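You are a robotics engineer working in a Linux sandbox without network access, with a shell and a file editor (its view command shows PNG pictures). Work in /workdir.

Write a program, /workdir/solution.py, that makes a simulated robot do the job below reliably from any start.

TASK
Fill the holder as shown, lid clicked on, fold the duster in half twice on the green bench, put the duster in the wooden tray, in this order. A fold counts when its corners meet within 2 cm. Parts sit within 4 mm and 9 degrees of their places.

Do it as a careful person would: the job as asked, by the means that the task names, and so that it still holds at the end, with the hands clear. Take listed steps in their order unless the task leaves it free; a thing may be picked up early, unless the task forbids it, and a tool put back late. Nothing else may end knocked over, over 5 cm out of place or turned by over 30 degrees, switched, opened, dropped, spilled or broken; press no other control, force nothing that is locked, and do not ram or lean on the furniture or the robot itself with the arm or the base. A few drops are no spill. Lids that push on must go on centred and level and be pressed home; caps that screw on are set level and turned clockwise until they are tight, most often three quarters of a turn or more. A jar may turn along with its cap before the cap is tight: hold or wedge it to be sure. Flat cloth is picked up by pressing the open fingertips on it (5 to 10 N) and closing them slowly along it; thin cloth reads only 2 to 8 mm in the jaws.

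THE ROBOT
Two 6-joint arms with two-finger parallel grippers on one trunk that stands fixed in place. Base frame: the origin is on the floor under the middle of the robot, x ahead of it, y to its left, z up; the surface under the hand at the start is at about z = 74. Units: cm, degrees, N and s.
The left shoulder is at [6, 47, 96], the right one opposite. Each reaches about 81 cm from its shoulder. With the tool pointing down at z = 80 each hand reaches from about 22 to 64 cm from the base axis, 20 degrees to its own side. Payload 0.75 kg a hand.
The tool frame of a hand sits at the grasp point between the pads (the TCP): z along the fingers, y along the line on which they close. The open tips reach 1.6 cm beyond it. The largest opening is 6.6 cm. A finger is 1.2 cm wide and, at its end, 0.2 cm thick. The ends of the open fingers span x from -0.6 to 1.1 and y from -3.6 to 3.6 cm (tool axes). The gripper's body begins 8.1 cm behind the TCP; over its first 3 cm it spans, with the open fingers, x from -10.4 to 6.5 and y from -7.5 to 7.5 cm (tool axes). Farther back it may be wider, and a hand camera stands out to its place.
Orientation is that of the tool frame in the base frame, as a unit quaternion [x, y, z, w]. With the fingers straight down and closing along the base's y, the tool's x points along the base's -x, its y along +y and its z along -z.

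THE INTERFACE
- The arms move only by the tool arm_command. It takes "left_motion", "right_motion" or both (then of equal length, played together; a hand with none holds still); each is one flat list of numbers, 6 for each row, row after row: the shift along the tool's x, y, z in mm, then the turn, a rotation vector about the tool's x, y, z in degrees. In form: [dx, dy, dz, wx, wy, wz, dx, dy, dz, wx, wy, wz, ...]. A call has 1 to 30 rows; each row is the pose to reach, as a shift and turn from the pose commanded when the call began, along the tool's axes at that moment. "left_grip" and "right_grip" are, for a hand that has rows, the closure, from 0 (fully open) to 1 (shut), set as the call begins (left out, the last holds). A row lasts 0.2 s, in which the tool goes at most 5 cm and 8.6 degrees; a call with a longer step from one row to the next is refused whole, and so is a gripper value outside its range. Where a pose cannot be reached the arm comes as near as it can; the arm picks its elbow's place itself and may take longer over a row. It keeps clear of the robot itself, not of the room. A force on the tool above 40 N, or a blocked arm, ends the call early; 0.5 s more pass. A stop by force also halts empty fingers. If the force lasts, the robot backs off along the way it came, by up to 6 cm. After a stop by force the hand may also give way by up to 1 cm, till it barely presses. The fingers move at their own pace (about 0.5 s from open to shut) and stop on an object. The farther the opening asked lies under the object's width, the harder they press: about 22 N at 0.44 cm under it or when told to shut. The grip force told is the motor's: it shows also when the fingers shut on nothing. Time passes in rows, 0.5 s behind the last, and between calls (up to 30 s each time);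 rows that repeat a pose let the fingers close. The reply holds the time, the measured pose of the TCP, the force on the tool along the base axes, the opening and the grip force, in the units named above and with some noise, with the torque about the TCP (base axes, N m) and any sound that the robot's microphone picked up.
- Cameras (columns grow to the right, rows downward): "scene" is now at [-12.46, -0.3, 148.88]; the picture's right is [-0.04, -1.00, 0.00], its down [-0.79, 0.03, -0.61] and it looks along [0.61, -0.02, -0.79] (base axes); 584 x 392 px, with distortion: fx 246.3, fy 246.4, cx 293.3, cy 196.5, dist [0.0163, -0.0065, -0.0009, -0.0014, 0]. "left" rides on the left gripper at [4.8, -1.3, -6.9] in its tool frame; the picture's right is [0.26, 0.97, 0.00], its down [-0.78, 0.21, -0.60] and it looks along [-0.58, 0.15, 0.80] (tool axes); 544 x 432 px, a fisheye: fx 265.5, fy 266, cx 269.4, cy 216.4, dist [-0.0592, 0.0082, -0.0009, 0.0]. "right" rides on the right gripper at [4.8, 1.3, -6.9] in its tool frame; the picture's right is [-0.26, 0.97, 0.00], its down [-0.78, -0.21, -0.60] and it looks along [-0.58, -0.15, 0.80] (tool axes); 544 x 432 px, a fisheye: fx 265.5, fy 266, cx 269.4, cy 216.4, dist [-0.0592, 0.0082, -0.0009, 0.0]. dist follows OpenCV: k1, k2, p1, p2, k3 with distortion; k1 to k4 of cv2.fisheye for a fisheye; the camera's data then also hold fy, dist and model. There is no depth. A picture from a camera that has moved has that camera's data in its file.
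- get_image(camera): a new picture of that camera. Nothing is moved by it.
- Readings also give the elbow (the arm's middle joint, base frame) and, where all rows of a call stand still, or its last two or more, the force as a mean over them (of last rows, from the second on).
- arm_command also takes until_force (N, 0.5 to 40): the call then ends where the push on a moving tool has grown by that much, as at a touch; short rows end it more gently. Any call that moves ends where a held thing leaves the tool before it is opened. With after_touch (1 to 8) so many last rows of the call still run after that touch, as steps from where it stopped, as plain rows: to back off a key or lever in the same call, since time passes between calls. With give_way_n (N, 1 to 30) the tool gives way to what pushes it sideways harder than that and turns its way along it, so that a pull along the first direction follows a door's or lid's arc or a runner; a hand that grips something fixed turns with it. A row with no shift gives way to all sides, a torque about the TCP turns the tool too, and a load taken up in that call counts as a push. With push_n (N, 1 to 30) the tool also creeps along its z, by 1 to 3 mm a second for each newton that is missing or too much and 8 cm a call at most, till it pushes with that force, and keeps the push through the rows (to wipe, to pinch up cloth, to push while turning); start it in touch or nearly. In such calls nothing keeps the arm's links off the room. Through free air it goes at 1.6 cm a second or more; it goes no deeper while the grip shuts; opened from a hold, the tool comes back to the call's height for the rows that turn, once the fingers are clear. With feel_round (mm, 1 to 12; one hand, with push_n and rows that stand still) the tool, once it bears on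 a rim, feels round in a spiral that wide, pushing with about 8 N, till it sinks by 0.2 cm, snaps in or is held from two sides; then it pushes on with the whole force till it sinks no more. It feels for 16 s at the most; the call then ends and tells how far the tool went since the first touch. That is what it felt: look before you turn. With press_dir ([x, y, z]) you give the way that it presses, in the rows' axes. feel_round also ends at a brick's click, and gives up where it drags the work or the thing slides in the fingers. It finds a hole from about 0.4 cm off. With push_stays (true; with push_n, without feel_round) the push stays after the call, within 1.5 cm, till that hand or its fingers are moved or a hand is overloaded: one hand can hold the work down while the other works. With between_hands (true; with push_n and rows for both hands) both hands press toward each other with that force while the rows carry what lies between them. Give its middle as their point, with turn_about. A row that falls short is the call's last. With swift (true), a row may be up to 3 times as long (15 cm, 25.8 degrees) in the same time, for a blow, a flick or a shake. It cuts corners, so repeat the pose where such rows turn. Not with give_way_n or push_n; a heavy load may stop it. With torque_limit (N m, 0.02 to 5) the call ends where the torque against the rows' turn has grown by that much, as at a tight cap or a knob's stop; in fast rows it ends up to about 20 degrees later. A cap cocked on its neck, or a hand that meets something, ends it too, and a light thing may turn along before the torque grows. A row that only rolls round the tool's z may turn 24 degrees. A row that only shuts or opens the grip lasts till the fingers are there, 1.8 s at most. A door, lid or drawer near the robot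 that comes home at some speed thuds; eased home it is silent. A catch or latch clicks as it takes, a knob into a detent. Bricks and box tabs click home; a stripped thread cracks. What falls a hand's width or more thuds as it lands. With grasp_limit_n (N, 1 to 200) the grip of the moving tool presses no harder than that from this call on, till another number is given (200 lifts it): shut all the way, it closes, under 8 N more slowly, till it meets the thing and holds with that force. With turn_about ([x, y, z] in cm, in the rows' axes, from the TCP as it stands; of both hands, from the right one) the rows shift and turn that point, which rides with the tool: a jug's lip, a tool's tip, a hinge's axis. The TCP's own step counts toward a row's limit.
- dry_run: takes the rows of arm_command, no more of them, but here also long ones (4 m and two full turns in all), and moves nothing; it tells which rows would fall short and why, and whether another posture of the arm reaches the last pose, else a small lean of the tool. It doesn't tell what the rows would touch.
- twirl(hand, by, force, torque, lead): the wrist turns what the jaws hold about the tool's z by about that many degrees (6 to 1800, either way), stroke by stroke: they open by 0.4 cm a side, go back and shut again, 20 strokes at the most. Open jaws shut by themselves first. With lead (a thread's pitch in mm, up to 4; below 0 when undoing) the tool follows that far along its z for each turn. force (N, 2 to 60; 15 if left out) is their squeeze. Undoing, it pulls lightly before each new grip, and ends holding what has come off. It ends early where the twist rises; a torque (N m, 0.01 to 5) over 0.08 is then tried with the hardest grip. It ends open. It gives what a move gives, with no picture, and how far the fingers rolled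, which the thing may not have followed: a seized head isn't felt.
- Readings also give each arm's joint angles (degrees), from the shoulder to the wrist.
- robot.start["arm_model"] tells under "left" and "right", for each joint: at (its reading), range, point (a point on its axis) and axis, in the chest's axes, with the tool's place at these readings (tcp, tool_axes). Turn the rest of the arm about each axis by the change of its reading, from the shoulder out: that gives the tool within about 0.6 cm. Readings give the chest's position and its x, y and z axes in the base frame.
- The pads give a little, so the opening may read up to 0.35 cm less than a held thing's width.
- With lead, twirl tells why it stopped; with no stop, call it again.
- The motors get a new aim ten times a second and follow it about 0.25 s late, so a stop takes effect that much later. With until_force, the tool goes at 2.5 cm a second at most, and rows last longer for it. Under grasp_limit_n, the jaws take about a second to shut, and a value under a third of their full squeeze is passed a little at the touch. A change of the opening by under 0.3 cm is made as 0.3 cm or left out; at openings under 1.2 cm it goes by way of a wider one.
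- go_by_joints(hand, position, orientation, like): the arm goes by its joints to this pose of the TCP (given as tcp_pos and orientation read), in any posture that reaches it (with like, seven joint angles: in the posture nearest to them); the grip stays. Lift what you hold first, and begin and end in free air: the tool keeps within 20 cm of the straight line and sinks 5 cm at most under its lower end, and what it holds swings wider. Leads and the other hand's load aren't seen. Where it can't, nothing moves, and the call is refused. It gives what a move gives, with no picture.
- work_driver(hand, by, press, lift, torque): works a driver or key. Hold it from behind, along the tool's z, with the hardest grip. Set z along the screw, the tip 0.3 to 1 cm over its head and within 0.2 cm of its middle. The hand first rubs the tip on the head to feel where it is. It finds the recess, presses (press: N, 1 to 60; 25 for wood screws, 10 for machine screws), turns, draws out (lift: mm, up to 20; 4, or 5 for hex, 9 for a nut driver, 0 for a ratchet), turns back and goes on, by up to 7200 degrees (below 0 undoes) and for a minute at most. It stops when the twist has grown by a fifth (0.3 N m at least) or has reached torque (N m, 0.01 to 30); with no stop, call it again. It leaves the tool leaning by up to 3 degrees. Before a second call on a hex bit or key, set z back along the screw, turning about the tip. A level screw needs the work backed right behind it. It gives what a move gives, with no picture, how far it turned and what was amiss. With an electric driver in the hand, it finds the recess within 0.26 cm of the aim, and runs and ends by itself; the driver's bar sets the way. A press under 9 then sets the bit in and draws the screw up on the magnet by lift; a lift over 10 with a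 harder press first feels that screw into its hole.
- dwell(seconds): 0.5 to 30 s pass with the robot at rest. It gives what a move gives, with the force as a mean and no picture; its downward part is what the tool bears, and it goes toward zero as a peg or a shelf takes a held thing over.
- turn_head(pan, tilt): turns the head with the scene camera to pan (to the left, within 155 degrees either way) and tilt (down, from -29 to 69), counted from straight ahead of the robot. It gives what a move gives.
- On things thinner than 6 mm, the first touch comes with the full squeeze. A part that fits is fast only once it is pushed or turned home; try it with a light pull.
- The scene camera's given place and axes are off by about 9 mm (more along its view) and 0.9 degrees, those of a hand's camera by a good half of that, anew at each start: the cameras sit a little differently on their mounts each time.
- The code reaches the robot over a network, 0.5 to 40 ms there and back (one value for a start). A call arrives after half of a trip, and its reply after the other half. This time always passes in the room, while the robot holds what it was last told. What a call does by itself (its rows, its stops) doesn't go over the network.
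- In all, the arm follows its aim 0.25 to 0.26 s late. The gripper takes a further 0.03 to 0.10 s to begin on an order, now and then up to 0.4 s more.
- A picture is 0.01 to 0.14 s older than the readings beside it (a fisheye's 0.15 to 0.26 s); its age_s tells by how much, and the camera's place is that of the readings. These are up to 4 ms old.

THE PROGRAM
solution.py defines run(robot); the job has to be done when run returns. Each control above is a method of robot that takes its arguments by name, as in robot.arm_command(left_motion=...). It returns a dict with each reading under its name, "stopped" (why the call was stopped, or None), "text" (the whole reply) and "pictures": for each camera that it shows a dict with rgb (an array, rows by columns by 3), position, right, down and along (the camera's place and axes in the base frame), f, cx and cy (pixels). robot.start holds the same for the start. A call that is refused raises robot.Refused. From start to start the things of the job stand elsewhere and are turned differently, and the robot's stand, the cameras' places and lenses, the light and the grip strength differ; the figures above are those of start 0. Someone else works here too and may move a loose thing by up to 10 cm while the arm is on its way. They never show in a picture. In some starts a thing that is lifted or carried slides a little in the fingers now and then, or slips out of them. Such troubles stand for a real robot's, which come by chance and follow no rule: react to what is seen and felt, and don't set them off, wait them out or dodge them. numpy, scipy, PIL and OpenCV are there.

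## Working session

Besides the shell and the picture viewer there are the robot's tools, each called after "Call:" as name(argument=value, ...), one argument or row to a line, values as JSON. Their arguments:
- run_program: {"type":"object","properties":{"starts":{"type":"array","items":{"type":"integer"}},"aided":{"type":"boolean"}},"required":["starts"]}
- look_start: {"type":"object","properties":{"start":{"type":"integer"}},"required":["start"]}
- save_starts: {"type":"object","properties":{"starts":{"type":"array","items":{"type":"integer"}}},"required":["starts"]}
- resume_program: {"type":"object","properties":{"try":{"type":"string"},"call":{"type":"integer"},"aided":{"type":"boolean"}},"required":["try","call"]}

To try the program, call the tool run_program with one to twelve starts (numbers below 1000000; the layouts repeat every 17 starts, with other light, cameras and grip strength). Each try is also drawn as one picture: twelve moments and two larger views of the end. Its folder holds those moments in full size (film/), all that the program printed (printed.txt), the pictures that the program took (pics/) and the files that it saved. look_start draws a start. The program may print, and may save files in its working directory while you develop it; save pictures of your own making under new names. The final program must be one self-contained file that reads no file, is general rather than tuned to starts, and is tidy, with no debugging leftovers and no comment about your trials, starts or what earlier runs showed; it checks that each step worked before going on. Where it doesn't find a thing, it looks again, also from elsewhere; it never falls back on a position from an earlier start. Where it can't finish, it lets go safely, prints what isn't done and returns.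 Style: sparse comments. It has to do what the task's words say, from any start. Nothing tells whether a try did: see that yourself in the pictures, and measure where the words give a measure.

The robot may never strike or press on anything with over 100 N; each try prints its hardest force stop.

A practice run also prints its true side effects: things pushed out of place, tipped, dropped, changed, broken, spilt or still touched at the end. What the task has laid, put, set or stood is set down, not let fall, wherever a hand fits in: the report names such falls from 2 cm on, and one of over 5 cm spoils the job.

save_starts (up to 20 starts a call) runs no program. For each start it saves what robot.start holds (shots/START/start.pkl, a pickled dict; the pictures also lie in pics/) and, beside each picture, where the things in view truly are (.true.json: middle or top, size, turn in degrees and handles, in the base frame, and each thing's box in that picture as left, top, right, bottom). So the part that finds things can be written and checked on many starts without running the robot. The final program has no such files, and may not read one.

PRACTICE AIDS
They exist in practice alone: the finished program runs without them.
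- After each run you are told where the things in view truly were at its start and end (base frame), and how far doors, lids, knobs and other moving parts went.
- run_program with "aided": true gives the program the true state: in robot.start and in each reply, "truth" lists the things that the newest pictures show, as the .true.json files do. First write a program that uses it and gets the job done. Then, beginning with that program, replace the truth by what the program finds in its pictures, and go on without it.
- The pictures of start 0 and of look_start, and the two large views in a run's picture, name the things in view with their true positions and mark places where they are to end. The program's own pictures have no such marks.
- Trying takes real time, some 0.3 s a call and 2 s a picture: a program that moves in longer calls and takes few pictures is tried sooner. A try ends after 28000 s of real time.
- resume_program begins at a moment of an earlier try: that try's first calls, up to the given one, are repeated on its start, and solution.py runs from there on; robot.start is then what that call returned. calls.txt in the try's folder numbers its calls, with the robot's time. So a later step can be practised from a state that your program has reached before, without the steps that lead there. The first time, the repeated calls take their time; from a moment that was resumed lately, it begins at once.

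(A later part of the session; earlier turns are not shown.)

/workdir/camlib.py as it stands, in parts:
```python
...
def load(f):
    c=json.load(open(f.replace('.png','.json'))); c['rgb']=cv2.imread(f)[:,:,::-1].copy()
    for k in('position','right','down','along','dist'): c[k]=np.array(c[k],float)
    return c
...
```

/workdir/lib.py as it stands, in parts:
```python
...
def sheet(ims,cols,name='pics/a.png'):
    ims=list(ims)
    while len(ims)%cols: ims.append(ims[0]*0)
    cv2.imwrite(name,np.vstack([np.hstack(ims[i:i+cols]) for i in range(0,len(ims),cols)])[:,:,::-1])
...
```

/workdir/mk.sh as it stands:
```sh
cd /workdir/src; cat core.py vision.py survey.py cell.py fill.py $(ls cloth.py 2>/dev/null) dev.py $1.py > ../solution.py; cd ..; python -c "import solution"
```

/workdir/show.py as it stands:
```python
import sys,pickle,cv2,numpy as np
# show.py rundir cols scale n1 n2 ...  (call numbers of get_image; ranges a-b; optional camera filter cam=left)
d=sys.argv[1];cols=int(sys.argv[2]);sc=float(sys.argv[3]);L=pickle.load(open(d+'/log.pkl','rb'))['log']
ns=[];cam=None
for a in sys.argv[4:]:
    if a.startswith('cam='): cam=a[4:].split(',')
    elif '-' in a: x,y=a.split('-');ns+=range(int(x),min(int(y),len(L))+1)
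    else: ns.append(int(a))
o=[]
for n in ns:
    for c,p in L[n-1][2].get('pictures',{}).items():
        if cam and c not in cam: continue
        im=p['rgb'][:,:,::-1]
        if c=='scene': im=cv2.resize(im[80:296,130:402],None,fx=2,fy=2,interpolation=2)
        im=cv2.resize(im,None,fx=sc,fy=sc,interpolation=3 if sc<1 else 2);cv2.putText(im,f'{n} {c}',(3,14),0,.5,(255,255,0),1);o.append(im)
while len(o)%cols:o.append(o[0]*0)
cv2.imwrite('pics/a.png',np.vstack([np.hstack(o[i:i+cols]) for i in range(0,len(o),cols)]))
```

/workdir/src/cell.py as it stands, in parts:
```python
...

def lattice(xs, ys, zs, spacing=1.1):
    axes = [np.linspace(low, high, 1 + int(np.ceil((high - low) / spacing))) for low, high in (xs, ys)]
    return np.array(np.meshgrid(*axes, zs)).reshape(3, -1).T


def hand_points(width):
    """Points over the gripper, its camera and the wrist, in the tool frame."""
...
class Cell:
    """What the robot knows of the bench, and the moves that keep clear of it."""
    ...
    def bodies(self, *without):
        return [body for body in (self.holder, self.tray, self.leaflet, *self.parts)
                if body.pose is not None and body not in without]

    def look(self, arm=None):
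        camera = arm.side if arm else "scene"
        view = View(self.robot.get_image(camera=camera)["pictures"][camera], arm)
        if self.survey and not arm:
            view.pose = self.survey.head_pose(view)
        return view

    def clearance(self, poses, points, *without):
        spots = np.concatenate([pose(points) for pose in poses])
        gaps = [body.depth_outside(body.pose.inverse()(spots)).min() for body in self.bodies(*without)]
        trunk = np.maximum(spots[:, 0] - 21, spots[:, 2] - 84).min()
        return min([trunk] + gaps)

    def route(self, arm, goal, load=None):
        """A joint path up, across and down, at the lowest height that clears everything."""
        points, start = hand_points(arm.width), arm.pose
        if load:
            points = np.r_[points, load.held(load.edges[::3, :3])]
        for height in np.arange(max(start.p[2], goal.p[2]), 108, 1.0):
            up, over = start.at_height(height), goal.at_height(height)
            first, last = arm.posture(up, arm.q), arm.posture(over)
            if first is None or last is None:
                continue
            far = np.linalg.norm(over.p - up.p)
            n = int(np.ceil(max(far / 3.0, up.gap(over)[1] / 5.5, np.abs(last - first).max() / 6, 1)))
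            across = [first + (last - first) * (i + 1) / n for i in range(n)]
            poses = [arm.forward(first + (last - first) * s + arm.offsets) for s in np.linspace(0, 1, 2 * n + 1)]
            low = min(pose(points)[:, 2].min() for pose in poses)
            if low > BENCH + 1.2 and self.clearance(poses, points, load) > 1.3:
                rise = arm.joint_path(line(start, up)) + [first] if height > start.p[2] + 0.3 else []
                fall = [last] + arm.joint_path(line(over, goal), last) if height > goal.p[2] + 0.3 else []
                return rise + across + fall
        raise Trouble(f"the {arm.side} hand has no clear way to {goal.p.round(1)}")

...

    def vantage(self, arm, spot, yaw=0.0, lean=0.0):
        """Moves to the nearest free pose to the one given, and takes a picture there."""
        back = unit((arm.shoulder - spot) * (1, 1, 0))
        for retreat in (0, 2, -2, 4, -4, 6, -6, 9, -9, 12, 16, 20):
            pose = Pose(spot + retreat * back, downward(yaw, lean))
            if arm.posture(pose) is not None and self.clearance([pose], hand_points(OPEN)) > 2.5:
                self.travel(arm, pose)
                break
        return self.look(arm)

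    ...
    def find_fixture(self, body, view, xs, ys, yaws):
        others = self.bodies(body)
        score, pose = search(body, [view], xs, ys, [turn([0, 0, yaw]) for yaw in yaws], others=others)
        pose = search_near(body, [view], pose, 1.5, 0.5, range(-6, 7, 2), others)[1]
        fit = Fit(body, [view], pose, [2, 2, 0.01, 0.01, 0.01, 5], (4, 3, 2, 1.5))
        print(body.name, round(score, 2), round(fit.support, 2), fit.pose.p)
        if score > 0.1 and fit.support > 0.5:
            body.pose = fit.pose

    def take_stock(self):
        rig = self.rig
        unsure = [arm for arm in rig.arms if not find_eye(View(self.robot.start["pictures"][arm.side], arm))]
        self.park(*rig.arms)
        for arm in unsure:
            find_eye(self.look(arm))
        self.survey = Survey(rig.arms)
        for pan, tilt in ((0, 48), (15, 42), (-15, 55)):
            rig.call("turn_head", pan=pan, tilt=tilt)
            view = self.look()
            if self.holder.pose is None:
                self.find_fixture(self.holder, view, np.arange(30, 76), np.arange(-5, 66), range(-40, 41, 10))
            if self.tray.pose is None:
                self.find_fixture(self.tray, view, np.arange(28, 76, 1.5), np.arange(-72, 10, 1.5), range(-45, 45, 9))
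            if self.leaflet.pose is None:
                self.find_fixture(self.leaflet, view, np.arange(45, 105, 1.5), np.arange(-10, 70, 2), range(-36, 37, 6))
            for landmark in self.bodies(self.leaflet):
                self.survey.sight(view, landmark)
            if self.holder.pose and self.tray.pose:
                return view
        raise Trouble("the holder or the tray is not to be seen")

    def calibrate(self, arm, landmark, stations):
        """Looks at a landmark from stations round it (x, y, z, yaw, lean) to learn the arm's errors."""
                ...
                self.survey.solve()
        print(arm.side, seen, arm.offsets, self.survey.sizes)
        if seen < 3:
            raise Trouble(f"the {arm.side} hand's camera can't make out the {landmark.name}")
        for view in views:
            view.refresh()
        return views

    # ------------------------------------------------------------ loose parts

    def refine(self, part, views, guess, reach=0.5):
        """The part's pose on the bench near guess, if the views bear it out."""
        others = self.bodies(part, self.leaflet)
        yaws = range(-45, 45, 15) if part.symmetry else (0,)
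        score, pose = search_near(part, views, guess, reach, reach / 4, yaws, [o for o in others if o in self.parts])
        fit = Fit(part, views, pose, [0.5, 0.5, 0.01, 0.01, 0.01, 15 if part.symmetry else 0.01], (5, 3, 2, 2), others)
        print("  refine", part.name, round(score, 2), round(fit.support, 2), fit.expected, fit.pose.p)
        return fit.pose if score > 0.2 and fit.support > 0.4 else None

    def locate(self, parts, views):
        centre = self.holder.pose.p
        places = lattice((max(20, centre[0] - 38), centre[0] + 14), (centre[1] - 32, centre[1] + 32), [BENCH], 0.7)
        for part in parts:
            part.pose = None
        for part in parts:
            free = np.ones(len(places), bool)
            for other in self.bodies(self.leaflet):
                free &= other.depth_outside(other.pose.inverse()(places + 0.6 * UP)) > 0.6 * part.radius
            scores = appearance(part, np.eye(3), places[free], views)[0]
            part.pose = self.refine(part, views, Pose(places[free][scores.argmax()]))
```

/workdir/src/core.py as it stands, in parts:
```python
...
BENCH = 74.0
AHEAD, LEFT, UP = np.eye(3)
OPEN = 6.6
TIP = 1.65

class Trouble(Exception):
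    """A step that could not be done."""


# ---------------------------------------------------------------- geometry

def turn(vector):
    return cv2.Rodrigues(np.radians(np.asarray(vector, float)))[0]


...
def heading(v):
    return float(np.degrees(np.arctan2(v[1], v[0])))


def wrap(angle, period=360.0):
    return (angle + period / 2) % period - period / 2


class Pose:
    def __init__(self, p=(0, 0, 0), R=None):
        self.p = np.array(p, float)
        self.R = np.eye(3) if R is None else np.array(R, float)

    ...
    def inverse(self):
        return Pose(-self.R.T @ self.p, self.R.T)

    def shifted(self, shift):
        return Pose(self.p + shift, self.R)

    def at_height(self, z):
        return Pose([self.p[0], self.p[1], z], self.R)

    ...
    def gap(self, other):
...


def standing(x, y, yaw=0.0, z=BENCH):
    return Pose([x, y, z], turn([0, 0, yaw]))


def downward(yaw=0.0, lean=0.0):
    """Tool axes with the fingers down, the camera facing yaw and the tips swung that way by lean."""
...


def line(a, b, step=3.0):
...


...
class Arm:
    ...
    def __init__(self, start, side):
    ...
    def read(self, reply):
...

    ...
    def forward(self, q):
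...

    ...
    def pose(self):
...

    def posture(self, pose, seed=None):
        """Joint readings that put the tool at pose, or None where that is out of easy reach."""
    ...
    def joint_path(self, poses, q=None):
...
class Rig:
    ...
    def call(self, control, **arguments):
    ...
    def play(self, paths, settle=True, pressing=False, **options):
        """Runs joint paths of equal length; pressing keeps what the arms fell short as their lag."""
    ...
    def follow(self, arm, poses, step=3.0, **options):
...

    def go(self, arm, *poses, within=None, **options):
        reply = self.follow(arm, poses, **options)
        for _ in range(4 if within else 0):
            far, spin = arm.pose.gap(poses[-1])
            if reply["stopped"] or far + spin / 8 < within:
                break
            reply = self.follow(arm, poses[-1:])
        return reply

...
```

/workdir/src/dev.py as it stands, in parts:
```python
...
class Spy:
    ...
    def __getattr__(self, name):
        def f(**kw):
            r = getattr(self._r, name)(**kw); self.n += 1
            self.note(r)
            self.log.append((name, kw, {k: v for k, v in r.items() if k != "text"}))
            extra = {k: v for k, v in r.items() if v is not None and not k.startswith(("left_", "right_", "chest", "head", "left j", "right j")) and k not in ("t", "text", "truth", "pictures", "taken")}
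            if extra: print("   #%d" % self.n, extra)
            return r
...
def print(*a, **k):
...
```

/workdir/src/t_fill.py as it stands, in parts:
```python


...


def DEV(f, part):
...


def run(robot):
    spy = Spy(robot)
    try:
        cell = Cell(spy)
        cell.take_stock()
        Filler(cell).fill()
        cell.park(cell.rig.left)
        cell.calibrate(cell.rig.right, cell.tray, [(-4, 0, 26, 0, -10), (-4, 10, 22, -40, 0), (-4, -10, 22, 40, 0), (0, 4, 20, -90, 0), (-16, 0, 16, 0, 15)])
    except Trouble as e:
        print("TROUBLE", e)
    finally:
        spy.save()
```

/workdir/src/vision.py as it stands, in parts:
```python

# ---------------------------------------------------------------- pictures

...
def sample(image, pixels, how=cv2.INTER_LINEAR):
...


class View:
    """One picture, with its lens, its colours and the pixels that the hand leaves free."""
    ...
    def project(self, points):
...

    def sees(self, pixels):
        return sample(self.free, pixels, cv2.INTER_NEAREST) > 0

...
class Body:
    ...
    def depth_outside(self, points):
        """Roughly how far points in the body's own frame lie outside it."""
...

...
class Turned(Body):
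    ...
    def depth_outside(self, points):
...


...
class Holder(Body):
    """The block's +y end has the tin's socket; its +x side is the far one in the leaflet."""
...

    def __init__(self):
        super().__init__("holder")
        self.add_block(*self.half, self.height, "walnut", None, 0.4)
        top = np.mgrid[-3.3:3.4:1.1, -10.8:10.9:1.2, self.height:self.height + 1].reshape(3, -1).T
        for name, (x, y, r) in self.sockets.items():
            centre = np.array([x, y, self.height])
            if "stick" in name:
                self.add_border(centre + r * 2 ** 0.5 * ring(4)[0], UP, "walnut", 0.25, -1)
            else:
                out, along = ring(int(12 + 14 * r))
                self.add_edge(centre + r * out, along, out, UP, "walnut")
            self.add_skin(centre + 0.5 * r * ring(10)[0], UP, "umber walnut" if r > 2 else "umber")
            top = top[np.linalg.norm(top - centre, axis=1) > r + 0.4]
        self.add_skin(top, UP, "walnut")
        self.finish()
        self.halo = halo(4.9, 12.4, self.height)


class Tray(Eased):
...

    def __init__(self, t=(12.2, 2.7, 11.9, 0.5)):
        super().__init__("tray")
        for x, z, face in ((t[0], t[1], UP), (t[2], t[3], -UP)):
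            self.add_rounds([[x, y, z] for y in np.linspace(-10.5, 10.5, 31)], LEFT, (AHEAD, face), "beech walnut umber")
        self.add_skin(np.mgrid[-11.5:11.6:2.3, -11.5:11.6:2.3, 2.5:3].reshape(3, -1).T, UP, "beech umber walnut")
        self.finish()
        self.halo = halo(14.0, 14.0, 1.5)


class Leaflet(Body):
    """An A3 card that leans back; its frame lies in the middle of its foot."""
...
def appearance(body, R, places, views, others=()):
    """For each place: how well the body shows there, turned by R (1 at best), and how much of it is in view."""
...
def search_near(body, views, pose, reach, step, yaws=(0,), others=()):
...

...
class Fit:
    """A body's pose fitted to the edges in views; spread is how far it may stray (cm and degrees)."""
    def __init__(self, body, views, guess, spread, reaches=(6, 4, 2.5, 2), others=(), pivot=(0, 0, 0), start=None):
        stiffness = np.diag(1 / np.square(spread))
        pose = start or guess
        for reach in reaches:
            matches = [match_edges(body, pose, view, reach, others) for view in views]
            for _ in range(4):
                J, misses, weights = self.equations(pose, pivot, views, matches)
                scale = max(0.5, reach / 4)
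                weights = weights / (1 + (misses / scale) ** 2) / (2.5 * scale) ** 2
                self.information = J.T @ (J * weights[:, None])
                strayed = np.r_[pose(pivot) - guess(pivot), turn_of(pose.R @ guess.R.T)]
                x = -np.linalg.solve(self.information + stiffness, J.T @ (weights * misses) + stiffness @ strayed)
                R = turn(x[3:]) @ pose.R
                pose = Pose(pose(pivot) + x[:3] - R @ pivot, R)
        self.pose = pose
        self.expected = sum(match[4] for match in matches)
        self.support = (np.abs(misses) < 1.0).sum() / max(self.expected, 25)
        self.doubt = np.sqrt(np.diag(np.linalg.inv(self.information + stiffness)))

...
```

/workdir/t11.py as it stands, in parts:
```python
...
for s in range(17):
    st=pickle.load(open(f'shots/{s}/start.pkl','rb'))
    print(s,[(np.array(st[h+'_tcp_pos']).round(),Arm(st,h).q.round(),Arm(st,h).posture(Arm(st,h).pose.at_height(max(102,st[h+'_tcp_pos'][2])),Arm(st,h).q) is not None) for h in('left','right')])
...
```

```bash
cd /workdir && python - <<'E'
s=open('src/vision.py').read()
s=s.replace("def __init__(self, t=(12.2, 2.7, 11.9, 0.5)):","def __init__(self):").replace("((t[0], t[1], UP), (t[2], t[3], -UP))","((12.22, 2.7, UP), (11.93, 0.54, -UP))")
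s=s.replace('''        pose = start or guess
        for reach in reaches:
''','''        pose = start or guess
        nearest = min(np.linalg.norm(pose(body.edges[:, :3].mean(0)) - view.pose.p) for view in views)
        zoom = 1.0 if isinstance(body, Fingers) else np.clip(14 / nearest, 1.0, 1.6)
        for reach in zoom * np.array(reaches):
''').replace("self.support = (np.abs(misses) < 1.0).sum()","self.support = (np.abs(misses) < zoom).sum()")
open('src/vision.py','w').write(s)

s=open('src/core.py').read()
s=s.replace('''class Trouble(Exception):
    """A step that could not be done."""
''','''class Trouble(Exception):
    """A step that could not be done."""


class Setback(Trouble):
    """A step that went wrong and is worth another try."""
''')
s=s.replace('''        reply = self.follow(arm, poses, **options)
        for _ in range(4 if within else 0):
            far, spin = arm.pose.gap(poses[-1])
            if reply["stopped"] or far + spin / 8 < within:
                break
''','''        before = arm.force
        reply = self.follow(arm, poses, **options)
        for _ in range(4 if within else 0):
            far, spin = arm.pose.gap(poses[-1])
            if reply["stopped"] or far + spin / 8 < within or np.linalg.norm(arm.force - before) > 8:
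                break
''')
open('src/core.py','w').write(s)

s=open('src/dev.py').read()
s=s.replace('''if v is not None and not k.startswith(("left_",''','''if v is not None and not k.startswith(("stops so far", "stopped in", "left_",''')
open('src/dev.py','w').write(s)
E
grep -h "#" runs/012_start12/debug.txt | head -3 | cut -c1-400; grep -h "#" runs/011_start0/debug.txt | grep "{" | head -3 | cut -c1-600
```

```text
   #58 {'stopped': 'stopped in row 3 (left hand): the force on the tool passed its limit at 43 N (the readings are from after the stop); the commanded pose is now the measured one', 'stops so far': '1, the hardest at 43 N', 'stopped in row 3 (left hand)': 'the force on the tool passed its limit at 43 N (the readings are from after the stop); the commanded pose is now the measured one'}
   #60 {'stops so far': '1, the hardest at 43 N'}
   #61 {'stops so far': '1, the hardest at 43 N'}
```

```bash
cd /workdir && python - <<'E'
s=open('src/cell.py').read()
a=s.index('    def route(');b=s.index('    def vantage(')
s=s[:a]+'''    def route(self, arm, goal, load=None, floor=0.0):
        """A joint path up, across and down, at the lowest height over floor that clears everything."""
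        points, start = hand_points(arm.width), arm.pose
        if load:
            points = np.r_[points, load.held(load.edges[::3, :3])]
        for height in np.arange(max(floor, min(start.p[2], goal.p[2])), 108, 1.0):
            up, over = (pose.at_height(max(height, pose.p[2])) for pose in (start, goal))
            first, last = arm.posture(up, arm.q) if height > start.p[2] else arm.q, arm.posture(over)
            if first is None or last is None:
                continue
            far, spin = up.gap(over)
            n = int(np.ceil(max(far / 3.0, spin / 5.5, np.abs(last - first).max() / 6, 1)))
            across = [first + (last - first) * (i + 1) / n for i in range(n)]
            poses = [arm.forward(first + (last - first) * s + arm.offsets) for s in np.linspace(0, 1, 2 * n + 1)]
            low = min(pose(points)[:, 2].min() for pose in poses)
            if low > max(BENCH + 1.2, floor - 3.5) and self.clearance(poses, points, load) > 1.3:
                rise = arm.joint_path(line(start, up)) + [first] if height > start.p[2] + 0.3 else []
                fall = [last] + arm.joint_path(line(over, goal), last) if height > goal.p[2] + 0.3 else []
                return rise + across + fall
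        raise Trouble(f"the {arm.side} hand has no clear way to {goal.p.round(1)}")

    def travel(self, arm, goal, load=None, floor=HEADROOM, **options):
        return self.rig.play({arm: self.route(arm, goal, load, floor)}, **options)

'''+s[b:]
s=s.replace('''def lattice(''','''HEADROOM = 89.5


def lattice(''',1)
a=s.index('    # ------------------------------------------------------------ loose parts')
s=s[:a]+'''    # ------------------------------------------------------------ loose parts

    def refine(self, part, views, guess, reach=0.6):
        """The part's pose at rest near guess, if the views bear it out."""
        others = self.bodies(part, self.leaflet)
        yaws = range(-45, 45, 15) if part.symmetry else (0,)
        score, pose = search_near(part, views, guess, reach, reach / 4, yaws, [o for o in others if o in self.parts])
        fit = Fit(part, views, pose, [0.5, 0.5, 0.01, 0.01, 0.01, 15 if part.symmetry else 0.01], (5, 3, 2, 2), others)
        print("  refine", part.name, round(score, 2), round(fit.support, 2), fit.expected, fit.pose.p)
        return fit.pose if score > 0.2 and fit.support > 0.4 else None

    def locate(self, parts, views):
        centre = self.holder.pose.p
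        places = lattice((max(20, centre[0] - 38), centre[0] + 17), (centre[1] - 36, centre[1] + 32), [BENCH], 0.7)
        for part in parts:
            part.pose = None
        for part in parts:
            free = np.ones(len(places), bool)
            for other in self.bodies(self.leaflet):
                free &= other.depth_outside(other.pose.inverse()(places + 0.6 * UP)) > 0.6 * part.radius
            scores = appearance(part, np.eye(3), places[free], views)[0]
            part.pose = self.refine(part, views, Pose(places[free][scores.argmax()]))

    def missing(self, parts, view):
        """Those of the parts that ought to show in the view, but don't."""
        gone = []
        for part in parts:
            others = [other for other in self.bodies(part) if other in self.parts]
            share = appearance(part, part.pose.R, part.pose.p[None], [view], others)[1][0]
            score = search_near(part, [view], part.pose, 0.6, 0.3, others=others)[0]
            print("    review", part.name, share, score) if share > 0.3 and score < 0.3 else None
            if share > 0.4 and score < 0.0:
                gone.append(part)
        return gone
'''
open('src/cell.py','w').write(s)
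E
cat > src/fill.py <<'E'


# ---------------------------------------------------------------- filling the holder

FLOOR = 1.0
LID_SEAT = 3.2
# Height of the fingertips above each part's foot, and the opening that holding it there reads.
GRIPS = {"tin": (2.4, 5.1), "lid": (0.35, 5.6), "bottle": (4.4, 3.5), "brush": (6.8, 2.15),
         "pale stick": (4.1, 1.5), "dark stick": (4.1, 1.5)}
PAD = 0.3
OVERVIEW = [(-8, 0, 26, 0, -20), (-10, 12, 22, -20, -10), (-20, 0, 20, 0, 0), (-10, -12, 22, 20, -10)]


class Filler:
    def __init__(self, cell):
        self.cell, self.rig, self.arm = cell, cell.rig, cell.rig.left
        self.named = {part.name: part for part in cell.parts}
        self.loose = list(cell.parts)

    @staticmethod
    def opening(part):
        return min(OPEN, GRIPS[part.name][1] + 1.8)

    @staticmethod
    def grasp(part, pose, yaw):
        R = downward(yaw)
        return Pose(pose.p + (GRIPS[part.name][0] + TIP) * UP - PAD * R[:, 0], R)

    def best_yaw(self, part, pose, yaws, liked, extra=()):
        """The turn of the hand that leaves it most room on its way down to the part at pose."""
        points, choices = hand_points(self.opening(part)), []
        for yaw in yaws:
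            grasp = self.grasp(part, pose, yaw)
            way = [grasp.shifted(rise * UP) for rise in (0, 1.5, 3, 5, 8)]
            if all(self.arm.posture(step) is not None for step in (grasp, grasp.at_height(HEADROOM))):
                room = self.cell.clearance(way, points, part, *extra)
                choices.append((min(room, 1.5) - abs(yaw - liked) / 150, room, yaw))
        if not choices or max(choices)[1] < 0.1:
            raise Trouble(f"there is no room for the hand at the {part.name}")
        print("  yaw", np.array(max(choices)))
        return max(choices)[2]

    def rescan(self):
        cell = self.cell
        views = [cell.vantage(self.arm, cell.holder.pose.p + row[:3], *row[3:]) for row in OVERVIEW]
        cell.locate(self.loose, views)

    def check_hold(self, part, reply=None):
        if abs(self.arm.width - GRIPS[part.name][1]) > 0.35 or reply and reply["stopped"]:
            raise Setback(f"the {part.name} is not held as it should be")

    def let_go(self, part):
        """Opens the fingers and draws them up clear of the part."""
        arm = self.arm
        self.rig.grip(arm, self.opening(part))
        self.rig.go(arm, arm.pose.shifted((part.height - GRIPS[part.name][0] + 2.5) * UP), step=1.5)

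    def pick(self, part, wary):
        cell, arm, rig = self.cell, self.arm, self.rig
        yaws = wrap(heading(part.pose.R[:, 0]), 90) + np.arange(-180, 181, 90) if part.symmetry else np.arange(-170, 171, 10)
        yaw = self.best_yaw(part, part.pose, yaws, 40)
        rig.grip(arm, self.opening(part))
        cell.travel(arm, self.grasp(part, part.pose, yaw).at_height(HEADROOM))
        for rise in (part.height - GRIPS[part.name][0] + 1.2, 0.0, 0.0):
            view = cell.look(arm)
            others = [other for other in self.loose if other is not part and other.pose]
            part.pose = cell.refine(part, [view], part.pose)
            if part.pose is None or wary and cell.missing(others, view):
                raise Setback("the parts no longer stand where they stood")
            if part.symmetry:
                yaw += wrap(heading(part.pose.R[:, 0]) - yaw, 90)
            if rig.go(arm, self.grasp(part, part.pose, yaw).shifted(rise * UP), within=0.15, step=1.5, until_force=12)["stopped"]:
                raise Setback(f"the hand met something on its way to the {part.name}")
        rig.grip(arm, 0, grasp_limit_n=20)
        part.held = arm.pose.inverse() @ part.pose
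        print("  width", arm.width, "held", part.held.p)
        self.check_hold(part)

    def seat_pose(self, part, holder):
        if part.name == "lid":
            return holder @ self.cell.holder.pose.inverse() @ self.named["tin"].pose.shifted(LID_SEAT * UP)
        x, y, _ = Holder.sockets[part.name]
        return holder @ Pose([x, y, FLOOR])

    def over(self, part, seat, rise, R):
        """The tool pose, turned about as R, that holds the part upright at rise above its seat."""
        now = R @ part.held.R
        R = turn(np.degrees(np.cross(now[:, 2], UP))) @ R
        if part.symmetry:
            R = turn([0, 0, wrap(heading(seat.R[:, 0]) - heading((R @ part.held.R)[:, 0]), 90)]) @ R
        return Pose(seat.p + rise * UP - R @ part.held.p, R)

    def holder_in(self, view):
        """Where the holder is as this view has it."""
        cell, known = self.cell, self.cell.holder.pose
        fit = Fit(cell.holder, [view], known, [0.3] * 6, (6, 4, 2.5, 2), cell.bodies(cell.holder, cell.leaflet),
                  known.inverse()(view.pose.p))
        return fit.pose if fit.support > 0.5 else known

    def measure(self, part):
        """Sees how the part lies in the fingers, and where its seat is as the hand's camera has it."""
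        view = self.cell.look(self.arm)
        grip = part.held.inverse()([PAD, 0, TIP - 0.3])
        fit = Fit(part, [view], view.tool @ part.held, [0.25] * 3 + [4, 4, 4 if part.symmetry else 0.01], (8, 5, 3, 2, 2), pivot=grip)
        part.pose, part.held = fit.pose, view.tool.inverse() @ fit.pose
        seat = self.seat_pose(part, self.holder_in(view))
        print("  measure sup %.2f %d" % (fit.support, fit.expected), "held", part.held.p, (part.held.R[:2, 2] * 57.3),
              "off", part.pose.p - seat.p, "drift", seat.p - self.seat_pose(part, self.cell.holder.pose).p, DEV(self, part))
        return seat

    def place(self, part):
        cell, arm, rig = self.cell, self.arm, self.rig
        seat = self.seat_pose(part, cell.holder.pose)
        depth = self.named["tin"].height - LID_SEAT if part.name == "lid" else Holder.height - FLOOR
        across = heading(cell.holder.pose.R[:, 1])
        yaws = across + (np.array([0, -180]) if part.symmetry else np.arange(-200, 61, 10))
        R = downward(self.best_yaw(part, seat, yaws, across, [self.named["tin"]] * (part.name == "lid")))
        self.check_hold(part, cell.travel(arm, self.over(part, seat, depth + 2.2, R), part, 0))
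        for attempt in range(4):
            for rise in (1.0, 0.35):
                seat = self.measure(part)
                self.check_hold(part, rig.go(arm, self.over(part, seat, depth + rise, R)))
            seat = self.measure(part)
            if np.hypot(*(part.pose.p - seat.p)[:2]) < 0.08 + 0.02 * attempt:
                rig.go(arm, self.over(part, seat, -0.25, R), step=0.5)
                print("  down", (arm.pose @ part.held).p - seat.p, arm.force)
                self.measure(part)
                if part.name == "lid":
                    r = rig.call("arm_command", left_motion=[0.0] * 6 * 15, push_n=22)
                    print("  push", (arm.pose @ part.held).p - seat.p, arm.force)
                    self.measure(part)
                    break
                if (arm.pose @ part.held).p[2] - seat.p[2] < 0.5 * depth:
                    break
            rig.go(arm, self.over(part, seat, depth + 2.0, R))
        self.let_go(part)
        part.pose = seat
        view = cell.look(arm)
        holder = self.holder_in(view)
        seat = self.seat_pose(part, holder)
        fit = Fit(part, [view], seat, [0.3, 0.3, 0.5, 3, 3, 4 if part.symmetry else 0.01], (8, 5, 3, 2, 2), cell.bodies(part, cell.leaflet))
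        print("  seated", round(fit.support, 2), fit.pose.p - seat.p, fit.pose.R[:2, 2] * 57.3, DEV(self, part))
        part.pose = self.seat_pose(part, cell.holder.pose).shifted((fit.pose.p - seat.p) * (1, 1, 0))
        self.loose.remove(part)

    def fill(self):
        cell, arm = self.cell, self.arm
        views = cell.calibrate(arm, cell.holder, OVERVIEW + [(-2, -4, 17, 80, 0), (-4, 4, 17, -60, 0)])
        cell.locate(cell.parts, views)
        for part in cell.parts:
            for attempt in range(3):
                print(part.name, "#", cell.robot.n)
                try:
                    if part.pose is None:
                        raise Setback(f"the {part.name} is not to be seen")
                    self.pick(part, attempt == 0)
                    self.place(part)
                    break
                except Setback as setback:
                    print("  SETBACK", setback, "#", cell.robot.n, arm.width)
                    cell.look(arm)
                    self.let_go(part)
                    self.rig.grip(arm, OPEN)
                    part.pose = None
                    self.rescan()
E
python - <<'E'
s=open('/workdir/src/t_fill.py').read()
a=s.index('        cell.calibrate(cell.rig.right');b=s.index('    except Trouble')
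open('/workdir/src/t_fill.py','w').write(s[:a]+s[b:])
E
sh mk.sh t_fill
```

```text
(no output)
```

Call:
run_program(
  starts=[0,3],
  aided=true,
)

```text
start 0: the program ran to its end; ended at 391 s after 277 calls; force stops 1, the hardest at 40 N; side effects: none; picture: runs/013_start0/film.png
truly, at the start (base frame, cm): polish tin middle [42.6, 28.0, 76.1], turned -127.0 degrees; lemon oil bottle middle [49.0, 45.1, 78.7], turned 162.0 degrees; round wax brush middle [49.6, 22.2, 79.6], turned -173.0 degrees; pale filler stick middle [43.6, 42.2, 77.1], turned 76.0 degrees; dark filler stick middle [29.1, 27.3, 77.1], turned -91.0 degrees; red lid middle [39.0, 18.1, 74.6], turned 103.0 degrees; duster middle [49.1, -3.8, 74.0], its own corners [[31.6, 14.1, 74.1], [31.5, -20.2, 74.1], [65.7, -21.0, 74.1], [65.8, 13.4, 74.1]], 100% lying open; green bench top [65.0, -3.0, 74.0], turned -90.0 degrees; wooden tray top [45.5, -36.4, 74.5], turned -105.0 degrees; wooden tray middle [45.5, -36.4, 75.5], turned -105.0 degrees; leaflet middle [80.7, 25.6, 87.3], turned -107.0 degrees
truly, at the end (base frame, cm): polish tin middle [54.9, 38.5, 77.1], turned -40.0 degrees; lemon oil bottle middle [55.1, 31.7, 79.7], turned -148.0 degrees; round wax brush middle [54.9, 26.4, 80.6], turned -118.0 degrees; pale filler stick middle [52.9, 21.6, 78.1], turned 91.0 degrees; dark filler stick middle [57.2, 21.6, 78.1], turned -1.0 degrees; red lid middle [54.9, 38.5, 78.8], turned 140.0 degrees; duster middle [49.1, -3.8, 74.0], its own corners [[31.6, 14.1, 74.1], [31.5, -20.2, 74.1], [65.7, -21.0, 74.1], [65.8, 13.4, 74.1]], 100% lying open; green bench top [65.0, -3.0, 74.0], turned -90.0 degrees; wooden tray top [45.5, -36.4, 74.5], turned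 -105.0 degrees; wooden tray middle [45.5, -36.4, 75.5], turned -105.0 degrees

start 3: the program ran to its end; ended at 15 s after 8 calls; force stops 0; side effects: none; picture: runs/013_start3/film.png
truly, at the start (base frame, cm): polish tin middle [36.4, 29.0, 76.1], turned -5.0 degrees; lemon oil bottle middle [26.7, 48.6, 78.7], turned 24.0 degrees; round wax brush middle [24.7, 40.5, 79.6], turned -137.0 degrees; pale filler stick middle [30.2, 33.5, 77.1], turned -83.0 degrees; dark filler stick middle [39.6, 57.8, 77.1], turned -53.0 degrees; red lid middle [27.3, 26.4, 74.6], turned 106.0 degrees; duster middle [39.9, 1.3, 74.0], its own corners [[20.8, 17.4, 74.1], [24.1, -16.8, 74.1], [58.1, -14.1, 74.1], [54.8, 20.0, 74.1]], 100% lying open; green bench top [60.0, 2.0, 74.0], turned -90.0 degrees; wooden tray middle [47.4, -35.8, 75.5], turned -75.0 degrees
truly, at the end (base frame, cm): polish tin middle [36.4, 29.0, 76.1], turned -5.0 degrees; lemon oil bottle middle [26.7, 48.6, 78.7], turned 24.0 degrees; round wax brush middle [24.7, 40.5, 79.6], turned -137.0 degrees; pale filler stick middle [30.2, 33.5, 77.1], turned -83.0 degrees; dark filler stick middle [39.6, 57.8, 77.1], turned -53.0 degrees; red lid middle [27.3, 26.4, 74.6], turned 106.0 degrees; duster middle [39.9, 1.3, 74.0], its own corners [[20.8, 17.4, 74.1], [24.1, -16.8, 74.1], [58.1, -14.1, 74.1], [54.8, 20.0, 74.1]], 100% lying open; green bench top [60.0, 2.0, 74.0], turned -90.0 degrees; wooden tray top [47.4, -35.8, 74.5], turned -75.0 degrees; wooden tray middle [47.4, -35.8, 75.5], turned -75.0 degrees
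TROUBLE the holder or the tray is not to be seen
```

```bash
cd /workdir && cat runs/013_start3/debug.txt; cut -c1-220 runs/013_start0/debug.txt | grep -v refine; python show.py runs/013_start3 3 0.9 1-8 cam=scene
```

```text
holder 0.61 0.96 [47.83 34.25 74.  ]
tray 0.74 0.41 [ 44.65 -36.05  74.  ]
leaflet 0.72 0.85 [68.54 33.97 74.  ]
tray 0.73 0.47 [ 44.88 -36.15  74.  ]
tray 0.72 0.46 [ 45.61 -35.63  74.  ]
TROUBLE the holder or the tray is not to be seen
holder 0.47 0.95 [52.05 30.77 74.  ]
tray 0.64 0.5 [ 42.49 -35.36  74.  ]
leaflet 0.6 0.84 [67.94 27.95 74.  ]
tray 0.68 0.5 [ 42.47 -35.87  74.  ]
tray 0.68 0.55 [ 42.52 -34.92  74.  ]
left 6 [ 1.52  0.14 -0.19 -5.07  1.28 -3.34] [1.19 1.27 1.29 0.65 0.86 0.66 1.31 0.81 1.08 1.21]
tin # 20
  yaw [1.23 1.6  0.  ]
  width 5.1 held [ 0.21 -0.02  3.97]
  yaw [ 1.02  1.02 90.61]
  measure sup 0.88 64 held [ 0.32 -0.    3.89] [-0.32  0.12] off [-0.13 -0.01  3.63] drift [ 0.04 -0.05 -0.04] #35 true [-0.1  0.   4.6] tilt 0
  measure sup 0.88 64 held [ 0.32 -0.    3.89] [-0.3   0.13] off [-0.05  0.11  2.15] drift [ 0.08 -0.13  0.  ] #37 true [0.  0.1 3.1] tilt 0
  measure sup 0.88 64 held [ 0.32 -0.    3.89] [-0.29  0.14] off [ 0.01 -0.07  1.7 ] drift [ 0.   -0.06  0.02] #39 true [0.  0.  2.7] tilt 0
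  down [ 0.   -0.09  0.04] [-0.8 -0.5  1.6]
  measure sup 0.81 64 held [ 0.33 -0.    3.89] [-0.45  0.15] off [ 0.   -0.12  0.05] drift [ 0.   -0.04  0.01] #41 true [ 0.  -0.1  1. ] tilt 0
  seated 0.91 [ 0.   -0.08  0.02] [-0.28  0.22] #44 true [ 0.  -0.1  1. ] tilt 0
lid # 44
  yaw [ 1.43  1.57 50.  ]
    review bottle 0.85 0.27
  SETBACK the parts no longer stand where they stood # 52 6.6
lid # 64
  yaw [ 1.41  1.47 50.  ]
  width 5.59 held [0.29 0.26 2.12]
  yaw [ 1.5   2.17 90.61]
  measure sup 0.94 65 held [0.45 0.   1.9 ] [-1.02  1.29] off [-0.28 -0.13  3.16] drift [ 0.   -0.07 -0.03] #84 true [-0.3 -0.2  7.3] tilt 1
  measure sup 0.75 60 held [ 0.58 -0.05  1.82] [0.53 0.61] off [-0.07 -0.19  2.01] drift [-0.03 -0.04 -0.01] #86 true [-0.1 -0.1  6.1] tilt 2
  measure sup 0.71 59 held [ 0.61 -0.07  1.79] [ 0.52 -0.63] off [ 0.08 -0.06  1.36] drift [-0.01 -0.05  0.  ] #88 true [0.  0.  5.5] tilt 1
  measure sup 0.69 58 held [ 0.63 -0.08  1.78] [ 0.55 -1.22] off [ 0.18 -0.1   2.78] drift [ 0.08 -0.06 -0.02] #90 true [0.2 0.  6.8] tilt 2
  measure sup 0.64 58 held [ 0.61 -0.07  1.79] [ 0.53 -0.72] off [0.07 0.02 2.21] drift [ 0.01 -0.08 -0.  ] #92 true [0.  0.1 6.3] tilt 2
  measure sup 0.66 58 held [ 0.61 -0.07  1.8 ] [ 0.68 -0.84] off [-0.08  0.07  1.31] drift [ 0.06  0.01 -0.02] #94 true [-0.1  0.2  5.4] tilt 1
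  measure sup 0.70 60 held [ 0.57 -0.04  1.84] [0.77 0.51] off [-0.06 -0.02  2.82] drift [ 0.11 -0.09 -0.01] #96 true [0.  0.  6.9] tilt 1
  measure sup 0.77 60 held [ 0.58 -0.05  1.82] [0.68 0.53] off [ 0.08 -0.11  2.28] drift [-0.   -0.05  0.01] #98 true [0.  0.  6.4] tilt 1
  measure sup 0.82 60 held [ 0.58 -0.05  1.82] [0.55 0.7 ] off [ 0.14 -0.02  1.38] drift [ 0.07 -0.   -0.02] #100 true [0.2 0.1 5.5] tilt 1
  measure sup 0.78 60 held [ 0.57 -0.04  1.83] [0.69 0.42] off [-0.13  0.08  2.79] drift [ 0.12 -0.03 -0.02] #102 true [0.  0.1 6.9] tilt 1
  measure sup 0.73 60 held [ 0.58 -0.05  1.82] [0.71 0.56] off [ 0.04 -0.02  2.29] drift [ 0.09 -0.11 -0.02] #104 true [0.1 0.  6.4] tilt 1
  measure sup 0.80 60 held [ 0.58 -0.05  1.81] [0.46 0.6 ] off [0.12 0.   1.49] drift [ 0.03 -0.1  -0.01] #106 true [0.1 0.  5.6] tilt 1
  down [ 0.13 -0.06  0.23] [-3.   0.9  6.6]
  measure sup 0.80 60 held [ 0.56 -0.04  1.83] [1.05 0.54] off [ 0.12 -0.07  0.23] drift [ 0.04 -0.06 -0.02] #108 true [0.1 0.  4.3] tilt 0
   #109 {'heard': 'snap'}
  push [ 0.23 -0.26 -2.06] [-10.29   2.1   16.54]
  measure sup 0.30 64 held [0.31 0.04 1.73] [-0.58 -0.04] off [ 0.11 -0.06 -1.89] drift [ 0.07 -0.05 -0.07] #110 true [0.2 0.  4.2] tilt 0
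   #111 {'stopped': 'stopped in row 1 (left hand): the force on the tool passed its limit at 40 N (the readings are from after the stop); the commanded pose is now the measured one'}
  seated 0.77 [-0.03 -0.15  0.15] [-0.21 -0.78] #113 true [-0.1 -0.1  4.2] tilt 0
bottle # 113
  yaw [ 1.5   2.07 40.  ]
  width 3.46 held [ 0.31 -0.04  6.11]
  yaw [ 1.5   3.02 90.61]
  measure sup 0.87 134 held [ 0.35 -0.03  6.12] [-0.17  0.06] off [-0.26 -0.15  3.43] drift [-0.02 -0.09  0.01] #128 true [-0.2 -0.2  4.4] tilt 1
  measure sup 0.84 135 held [ 0.36 -0.01  6.12] [-0.23 -0.06] off [ 0.11 -0.    2.19] drift [-0.07 -0.06 -0.  ] #130 true [0.1 0.  3.1] tilt 0
  measure sup 0.87 134 held [ 0.35 -0.02  6.12] [-0.18 -0.02] off [ 0.22 -0.01  1.9 ] drift [ 0.07 -0.13 -0.02] #132 true [0.3 0.  2.8] tilt 0
  measure sup 0.87 134 held [ 0.35 -0.03  6.12] [-0.18  0.06] off [-0.11  0.16  2.81] drift [-0.03 -0.09 -0.07] #134 true [-0.1  0.2  3.7] tilt 1
  measure sup 0.84 134 held [ 0.35 -0.03  6.12] [-0.18  0.07] off [-0.18  0.24  2.61] drift [ 0.02 -0.1   0.04] #136 true [-0.1  0.2  3.6] tilt 0
  measure sup 0.86 134 held [ 0.36 -0.02  6.12] [-0.23 -0.04] off [0.07 0.01 1.91] drift [ 0.05 -0.1   0.  ] #138 true [0.1 0.  2.9] tilt 0
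  down [ 0.06 -0.09  0.05] [-3.   0.8  0.8]
  measure sup 0.80 134 held [ 0.38 -0.01  6.12] [-0.43 -0.09] off [ 0.13 -0.13  0.03] drift [-0.03 -0.08  0.03] #140 true [ 0.1 -0.1  1. ] tilt 0
  seated 0.91 [ 0.17 -0.15  0.1 ] [-0.54  0.49] #143 true [ 0.1 -0.1  1. ] tilt 0
brush # 143
  yaw [ 1.5   4.42 40.  ]
  width 2.16 held [ 0.11 -0.06  8.39]
  yaw [ 1.5   3.22 90.61]
  measure sup 0.68 91 held [ 0.11 -0.08  8.72] [0.05 1.08] off [0.12 0.   3.35] drift [-0.11 -0.06  0.  ] #161 true [0.  0.  4.3] tilt 0
  measure sup 0.71 94 held [ 0.11 -0.09  8.76] [-0.31  1.18] off [ 0.08 -0.04  2.4 ] drift [-0.03 -0.06 -0.01] #163 true [0.1 0.  3.4] tilt 1
  measure sup 0.68 94 held [ 0.11 -0.08  8.76] [-0.21  1.09] off [0.   0.05 1.54] drift [ 0.06 -0.05 -0.02] #165 true [0.2 0.  2.6] tilt 1
  down [-0.08 -0.02 -0.  ] [-1.   0.   0.3]
  measure sup 0.72 92 held [ 0.26 -0.1   8.79] [-1.57  1.22] off [ 0.1  -0.2  -0.05] drift [-0.1  -0.02 -0.  ] #167 true [ 0.1 -0.1  1. ] tilt 1
  seated 0.77 [-0.07  0.14 -0.11] [-0.   -0.88] #170 true [-0.1  0.   1. ] tilt 0
pale stick # 170
  yaw [ 1.22  5.66 81.56]
  width 1.51 held [0.3  0.16 5.74]
  yaw [ 0.73  0.73 90.61]
  measure sup 1.00 41 held [ 0.24 -0.    5.76] [-0.47  0.22] off [-0.04  0.05  3.25] drift [ 0.14 -0.02  0.06] #183 true [0.2 0.1 4.2] tilt 1
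  measure sup 1.00 41 held [0.23 0.01 5.78] [-0.63  0.22] off [0.16 0.32 2.31] drift [-0.12 -0.08  0.06] #185 true [0.2 0.3 3.3] tilt 1
  measure sup 1.00 41 held [0.23 0.01 5.81] [-0.87  0.13] off [0.14 0.1  1.71] drift [-0.13  0.01  0.06] #187 true [0.1 0.1 2.7] tilt 1
  measure sup 1.00 41 held [0.23 0.   5.79] [-0.79  0.36] off [-0.03  0.03  2.91] drift [-0.18 -0.04 -0.08] #189 true [-0.1  0.   3.8] tilt 1
  measure sup 1.00 41 held [0.23 0.   5.81] [-0.89  0.35] off [-0.36  0.17  2.46] drift [ 0.03 -0.12  0.04] #191 true [-0.2  0.   3.5] tilt 1
  measure sup 1.00 41 held [0.23 0.01 5.82] [-0.94  0.21] off [ 0.34 -0.03  1.95] drift [-0.07 -0.06  0.05] #193 true [ 0.4 -0.1  3. ] tilt 1
  measure sup 1.00 41 held [0.23 0.   5.8 ] [-0.88  0.38] off [-0.23 -0.12  3.14] drift [ 0.03 -0.08  0.05] #195 true [-0.1 -0.2  4.2] tilt 2
  measure sup 1.00 41 held [0.23 0.   5.81] [-0.88  0.4 ] off [ 0.09 -0.14  2.64] drift [-0.14 -0.    0.06] #197 true [ 0.1 -0.1  3.7] tilt 1
  measure sup 1.00 41 held [0.23 0.   5.81] [-0.89  0.36] off [-0.03  0.02  1.79] drift [-0.1   0.    0.06] #199 true [0.  0.  2.8] tilt 1
  down [ 0.01 -0.01 -0.02] [-2.7  1.8  2.8]
  measure sup 0.72 40 held [0.1  0.06 5.83] [ 0.29 -0.14] off [-0.07  0.16 -0.05] drift [-0.08 -0.04  0.07] #201 true [0. 0. 1.] tilt 1
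  seated 1.0 [0.02 0.02 0.09] [-0.56  0.05] #204 true [0. 0. 1.] tilt 0
dark stick # 204
  yaw [1.25 2.05 2.01]
  width 1.51 held [0.45 0.06 5.74]
  yaw [ 0.64  0.64 90.61]
   #220 {'stopped': 'stopped in row 16 (left hand): the held thing left the tool; the commanded pose is now the measured one', 'heard': 'thud'}
  SETBACK the dark stick is not held as it should be # 220 0.0
dark stick # 232
  yaw [ 1.48  2.25 43.63]
  width 1.51 held [ 0.31 -0.14  5.78]
  yaw [ 0.64  0.64 90.61]
  measure sup 0.86 42 held [ 0.41 -0.13  5.58] [-2.14  1.44] off [-0.11 -0.06  3.81] drift [-0.26  0.    0.03] #249 true [-0.3  0.2  4.7] tilt 2
  measure sup 0.93 42 held [ 0.41 -0.12  5.58] [-2.1   1.33] off [-0.05 -0.07  2.77] drift [-0.02 -0.11  0.19] #251 true [0.  0.  3.8] tilt 0
  measure sup 0.91 43 held [ 0.67 -0.27  5.53] [-4.49  2.77] off [ 0.14 -0.26  1.59] drift [-0.11 -0.04  0.15] #253 true [0.  0.1 2.6] tilt 0
  measure sup 1.00 42 held [ 0.42 -0.13  5.57] [-2.01  1.35] off [-0.05  0.25  3.25] drift [-0.01 -0.13  0.01] #255 true [0.1 0.1 4.1] tilt 3
  measure sup 0.86 42 held [ 0.41 -0.11  5.57] [-1.98  1.18] off [-0.04  0.08  1.55] drift [-0.05 -0.08 -0.01] #257 true [0.  0.1 2.4] tilt 1
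  measure sup 0.91 43 held [ 0.66 -0.28  5.51] [-4.19  2.9 ] off [ 0.13 -0.28  1.68] drift [-0.02 -0.1   0.05] #259 true [0.  0.  2.5] tilt 0
  measure sup 0.93 42 held [ 0.45 -0.07  5.64] [-1.6   0.29] off [-0.22  0.18  4.01] drift [ 0.03 -0.13 -0.26] #261 true [0.  0.1 4.5] tilt 3
  measure sup 0.86 42 held [ 0.45 -0.07  5.64] [-1.63  0.25] off [-0.03  0.11  1.89] drift [-0.05 -0.11  0.03] #263 true [0.  0.2 2.7] tilt 1
  measure sup 0.88 42 held [ 0.45 -0.07  5.65] [-1.69  0.24] off [-0.19 -0.03  1.92] drift [-0.04 -0.09  0.02] #265 true [-0.1  0.   2.8] tilt 0
  measure sup 0.85 41 held [0.43 0.01 5.7 ] [-2.04 -0.71] off [ 0.27 -0.02  3.22] drift [-0.12 -0.07 -0.  ] #267 true [0.3 0.1 4.1] tilt 1
  measure sup 0.79 43 held [ 0.44 -0.07  5.69] [-2.04  0.66] off [0.01 0.03 2.21] drift [-0.16 -0.07  0.05] #269 true [-0.1  0.1  3.1] tilt 1
  measure sup 0.88 41 held [ 0.44 -0.06  5.69] [-2.02  0.41] off [-0.11 -0.    2.2 ] drift [-0.07 -0.09  0.04] #271 true [-0.1  0.   3.1] tilt 0
  down [ 0.09 -0.06  0.08] [-2.7  1.7  1. ]
  measure sup 0.79 42 held [ 0.07 -0.01  5.69] [1.78 1.58] off [0.07 0.31 0.12] drift [-0.1  -0.08  0.02] #273 true [0.1 0.  1. ] tilt 0
  seated 0.9 [-0.09 -0.01 -0.01] [1.95 0.35] #276 true [0.1 0.  1. ] tilt 0
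```

View /workdir/pics/a.png

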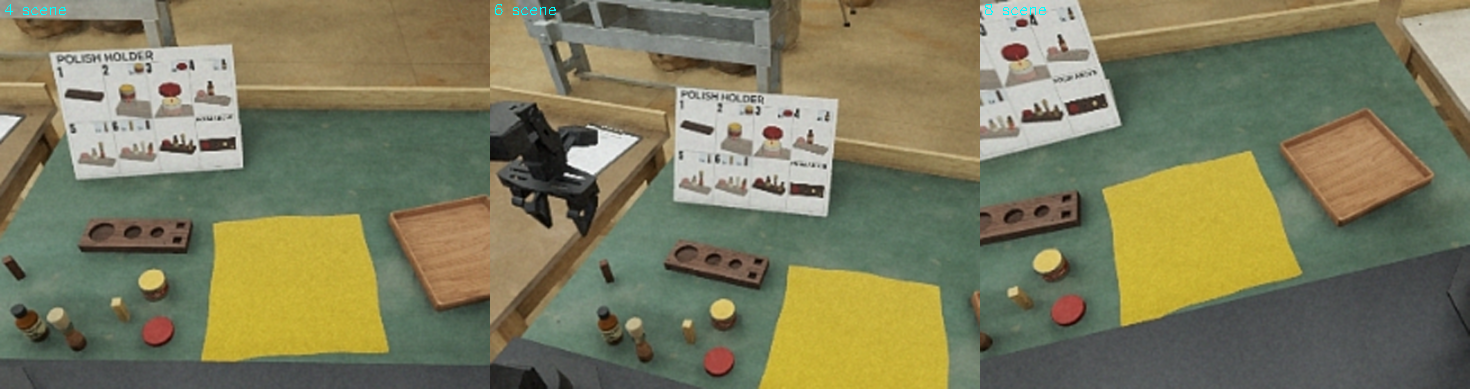

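```bash
cd /workdir && python - <<'E'
s=open('src/cell.py').read()
old=s[s.index('        fit = Fit(body, [view], pose, [2, 2, 0.01'):s.index('    def take_stock')]
new='''        fits = [Fit(body, [view], pose, [2, 2, 1.5, 1, 1, 5], reaches) for reaches in ((8, 6, 4, 3, 2, 1.5), (4, 3, 2, 1.5))]
        fit = max(fits, key=lambda fit: fit.support)
        print(body.name, round(score, 2), round(fit.support, 2), fit.pose.p)
        if score > 0.1 and fit.support > 0.5:
            body.pose = standing(*view.on_plane(fit.pose.p, BENCH)[:2], heading(fit.pose.R[:, 0]))

'''
s=s.replace(old,new)
open('src/cell.py','w').write(s)
s=open('src/vision.py').read()
s=s.replace('''    def sees(self, pixels):''','''    def on_plane(self, points, z):
        """Where the lines of sight through the points meet the level z."""
        rays = points - self.pose.p
        return self.pose.p + rays * (z - self.pose.p[2]) / rays[..., 2:]

    def sees(self, pixels):''')
open('src/vision.py','w').write(s)
E
cat > t17.py <<'E'
from lib import *
ims=[]
for s in range(17):
    st=pickle.load(open(f'shots/{s}/start.pkl','rb'))
    class R: start=st
    c=Cell(R);v=View(st['pictures']['scene']);print(s,end=' ')
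    c.find_fixture(c.tray, v, np.arange(28, 76, 1.5), np.arange(-72, 10, 1.5), range(-45, 45, 9))
    import io,contextlib
    with contextlib.redirect_stdout(io.StringIO()): c.find_fixture(c.leaflet, v, np.arange(45, 105, 1.5), np.arange(-10, 70, 2), range(-36, 37, 6))
    if c.leaflet.pose:
        P=c.leaflet.pose(np.array([[t*Leaflet.slope+[0,y,0] for y in np.linspace(2,-21,300)] for t in np.linspace(15,0,190)]))
        vs=[v,View(st['pictures']['left'])][0]
        ims.append(sample(st['pictures']['scene']['rgb'],v.project(P),cv2.INTER_CUBIC));cv2.putText(ims[-1],str(s),(3,14),0,.5,(255,0,0),1)
sheet(ims,5)
E
python t17.py
```

```text
0 tray 0.65 1.0 [ 43.33 -35.9   72.14]
1 tray 0.57 0.92 [ 57.42 -44.13  73.29]
2 tray 0.59 1.0 [ 49.04 -51.14  71.  ]
3 tray 0.13 0.58 [ 45.18 -35.85  74.55]
4 tray 0.6 1.0 [ 55.07 -41.04  74.35]
5 tray 0.62 1.0 [ 45.2  -52.3   74.15]
6 tray 0.61 0.99 [ 52.44 -42.19  74.64]
7 tray 0.58 0.98 [ 43.76 -51.88  73.82]
8 tray 0.58 0.81 [ 58.38 -44.81  73.12]
9 tray 0.58 0.94 [ 57.66 -42.38  74.87]
10 tray 0.64 1.0 [ 45.8  -51.7   74.52]
11 tray 0.61 0.9 [ 53.23 -37.88  73.15]
12 tray 0.58 0.98 [ 52.13 -44.42  75.08]
13 tray 0.5 0.84 [ 49.92 -33.04  71.84]
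14 tray 0.61 0.95 [ 44.88 -36.71  73.2 ]
15 tray 0.54 0.87 [ 55.03 -41.43  73.58]
16 tray 0.65 1.0 [ 50.27 -43.04  73.18]
```

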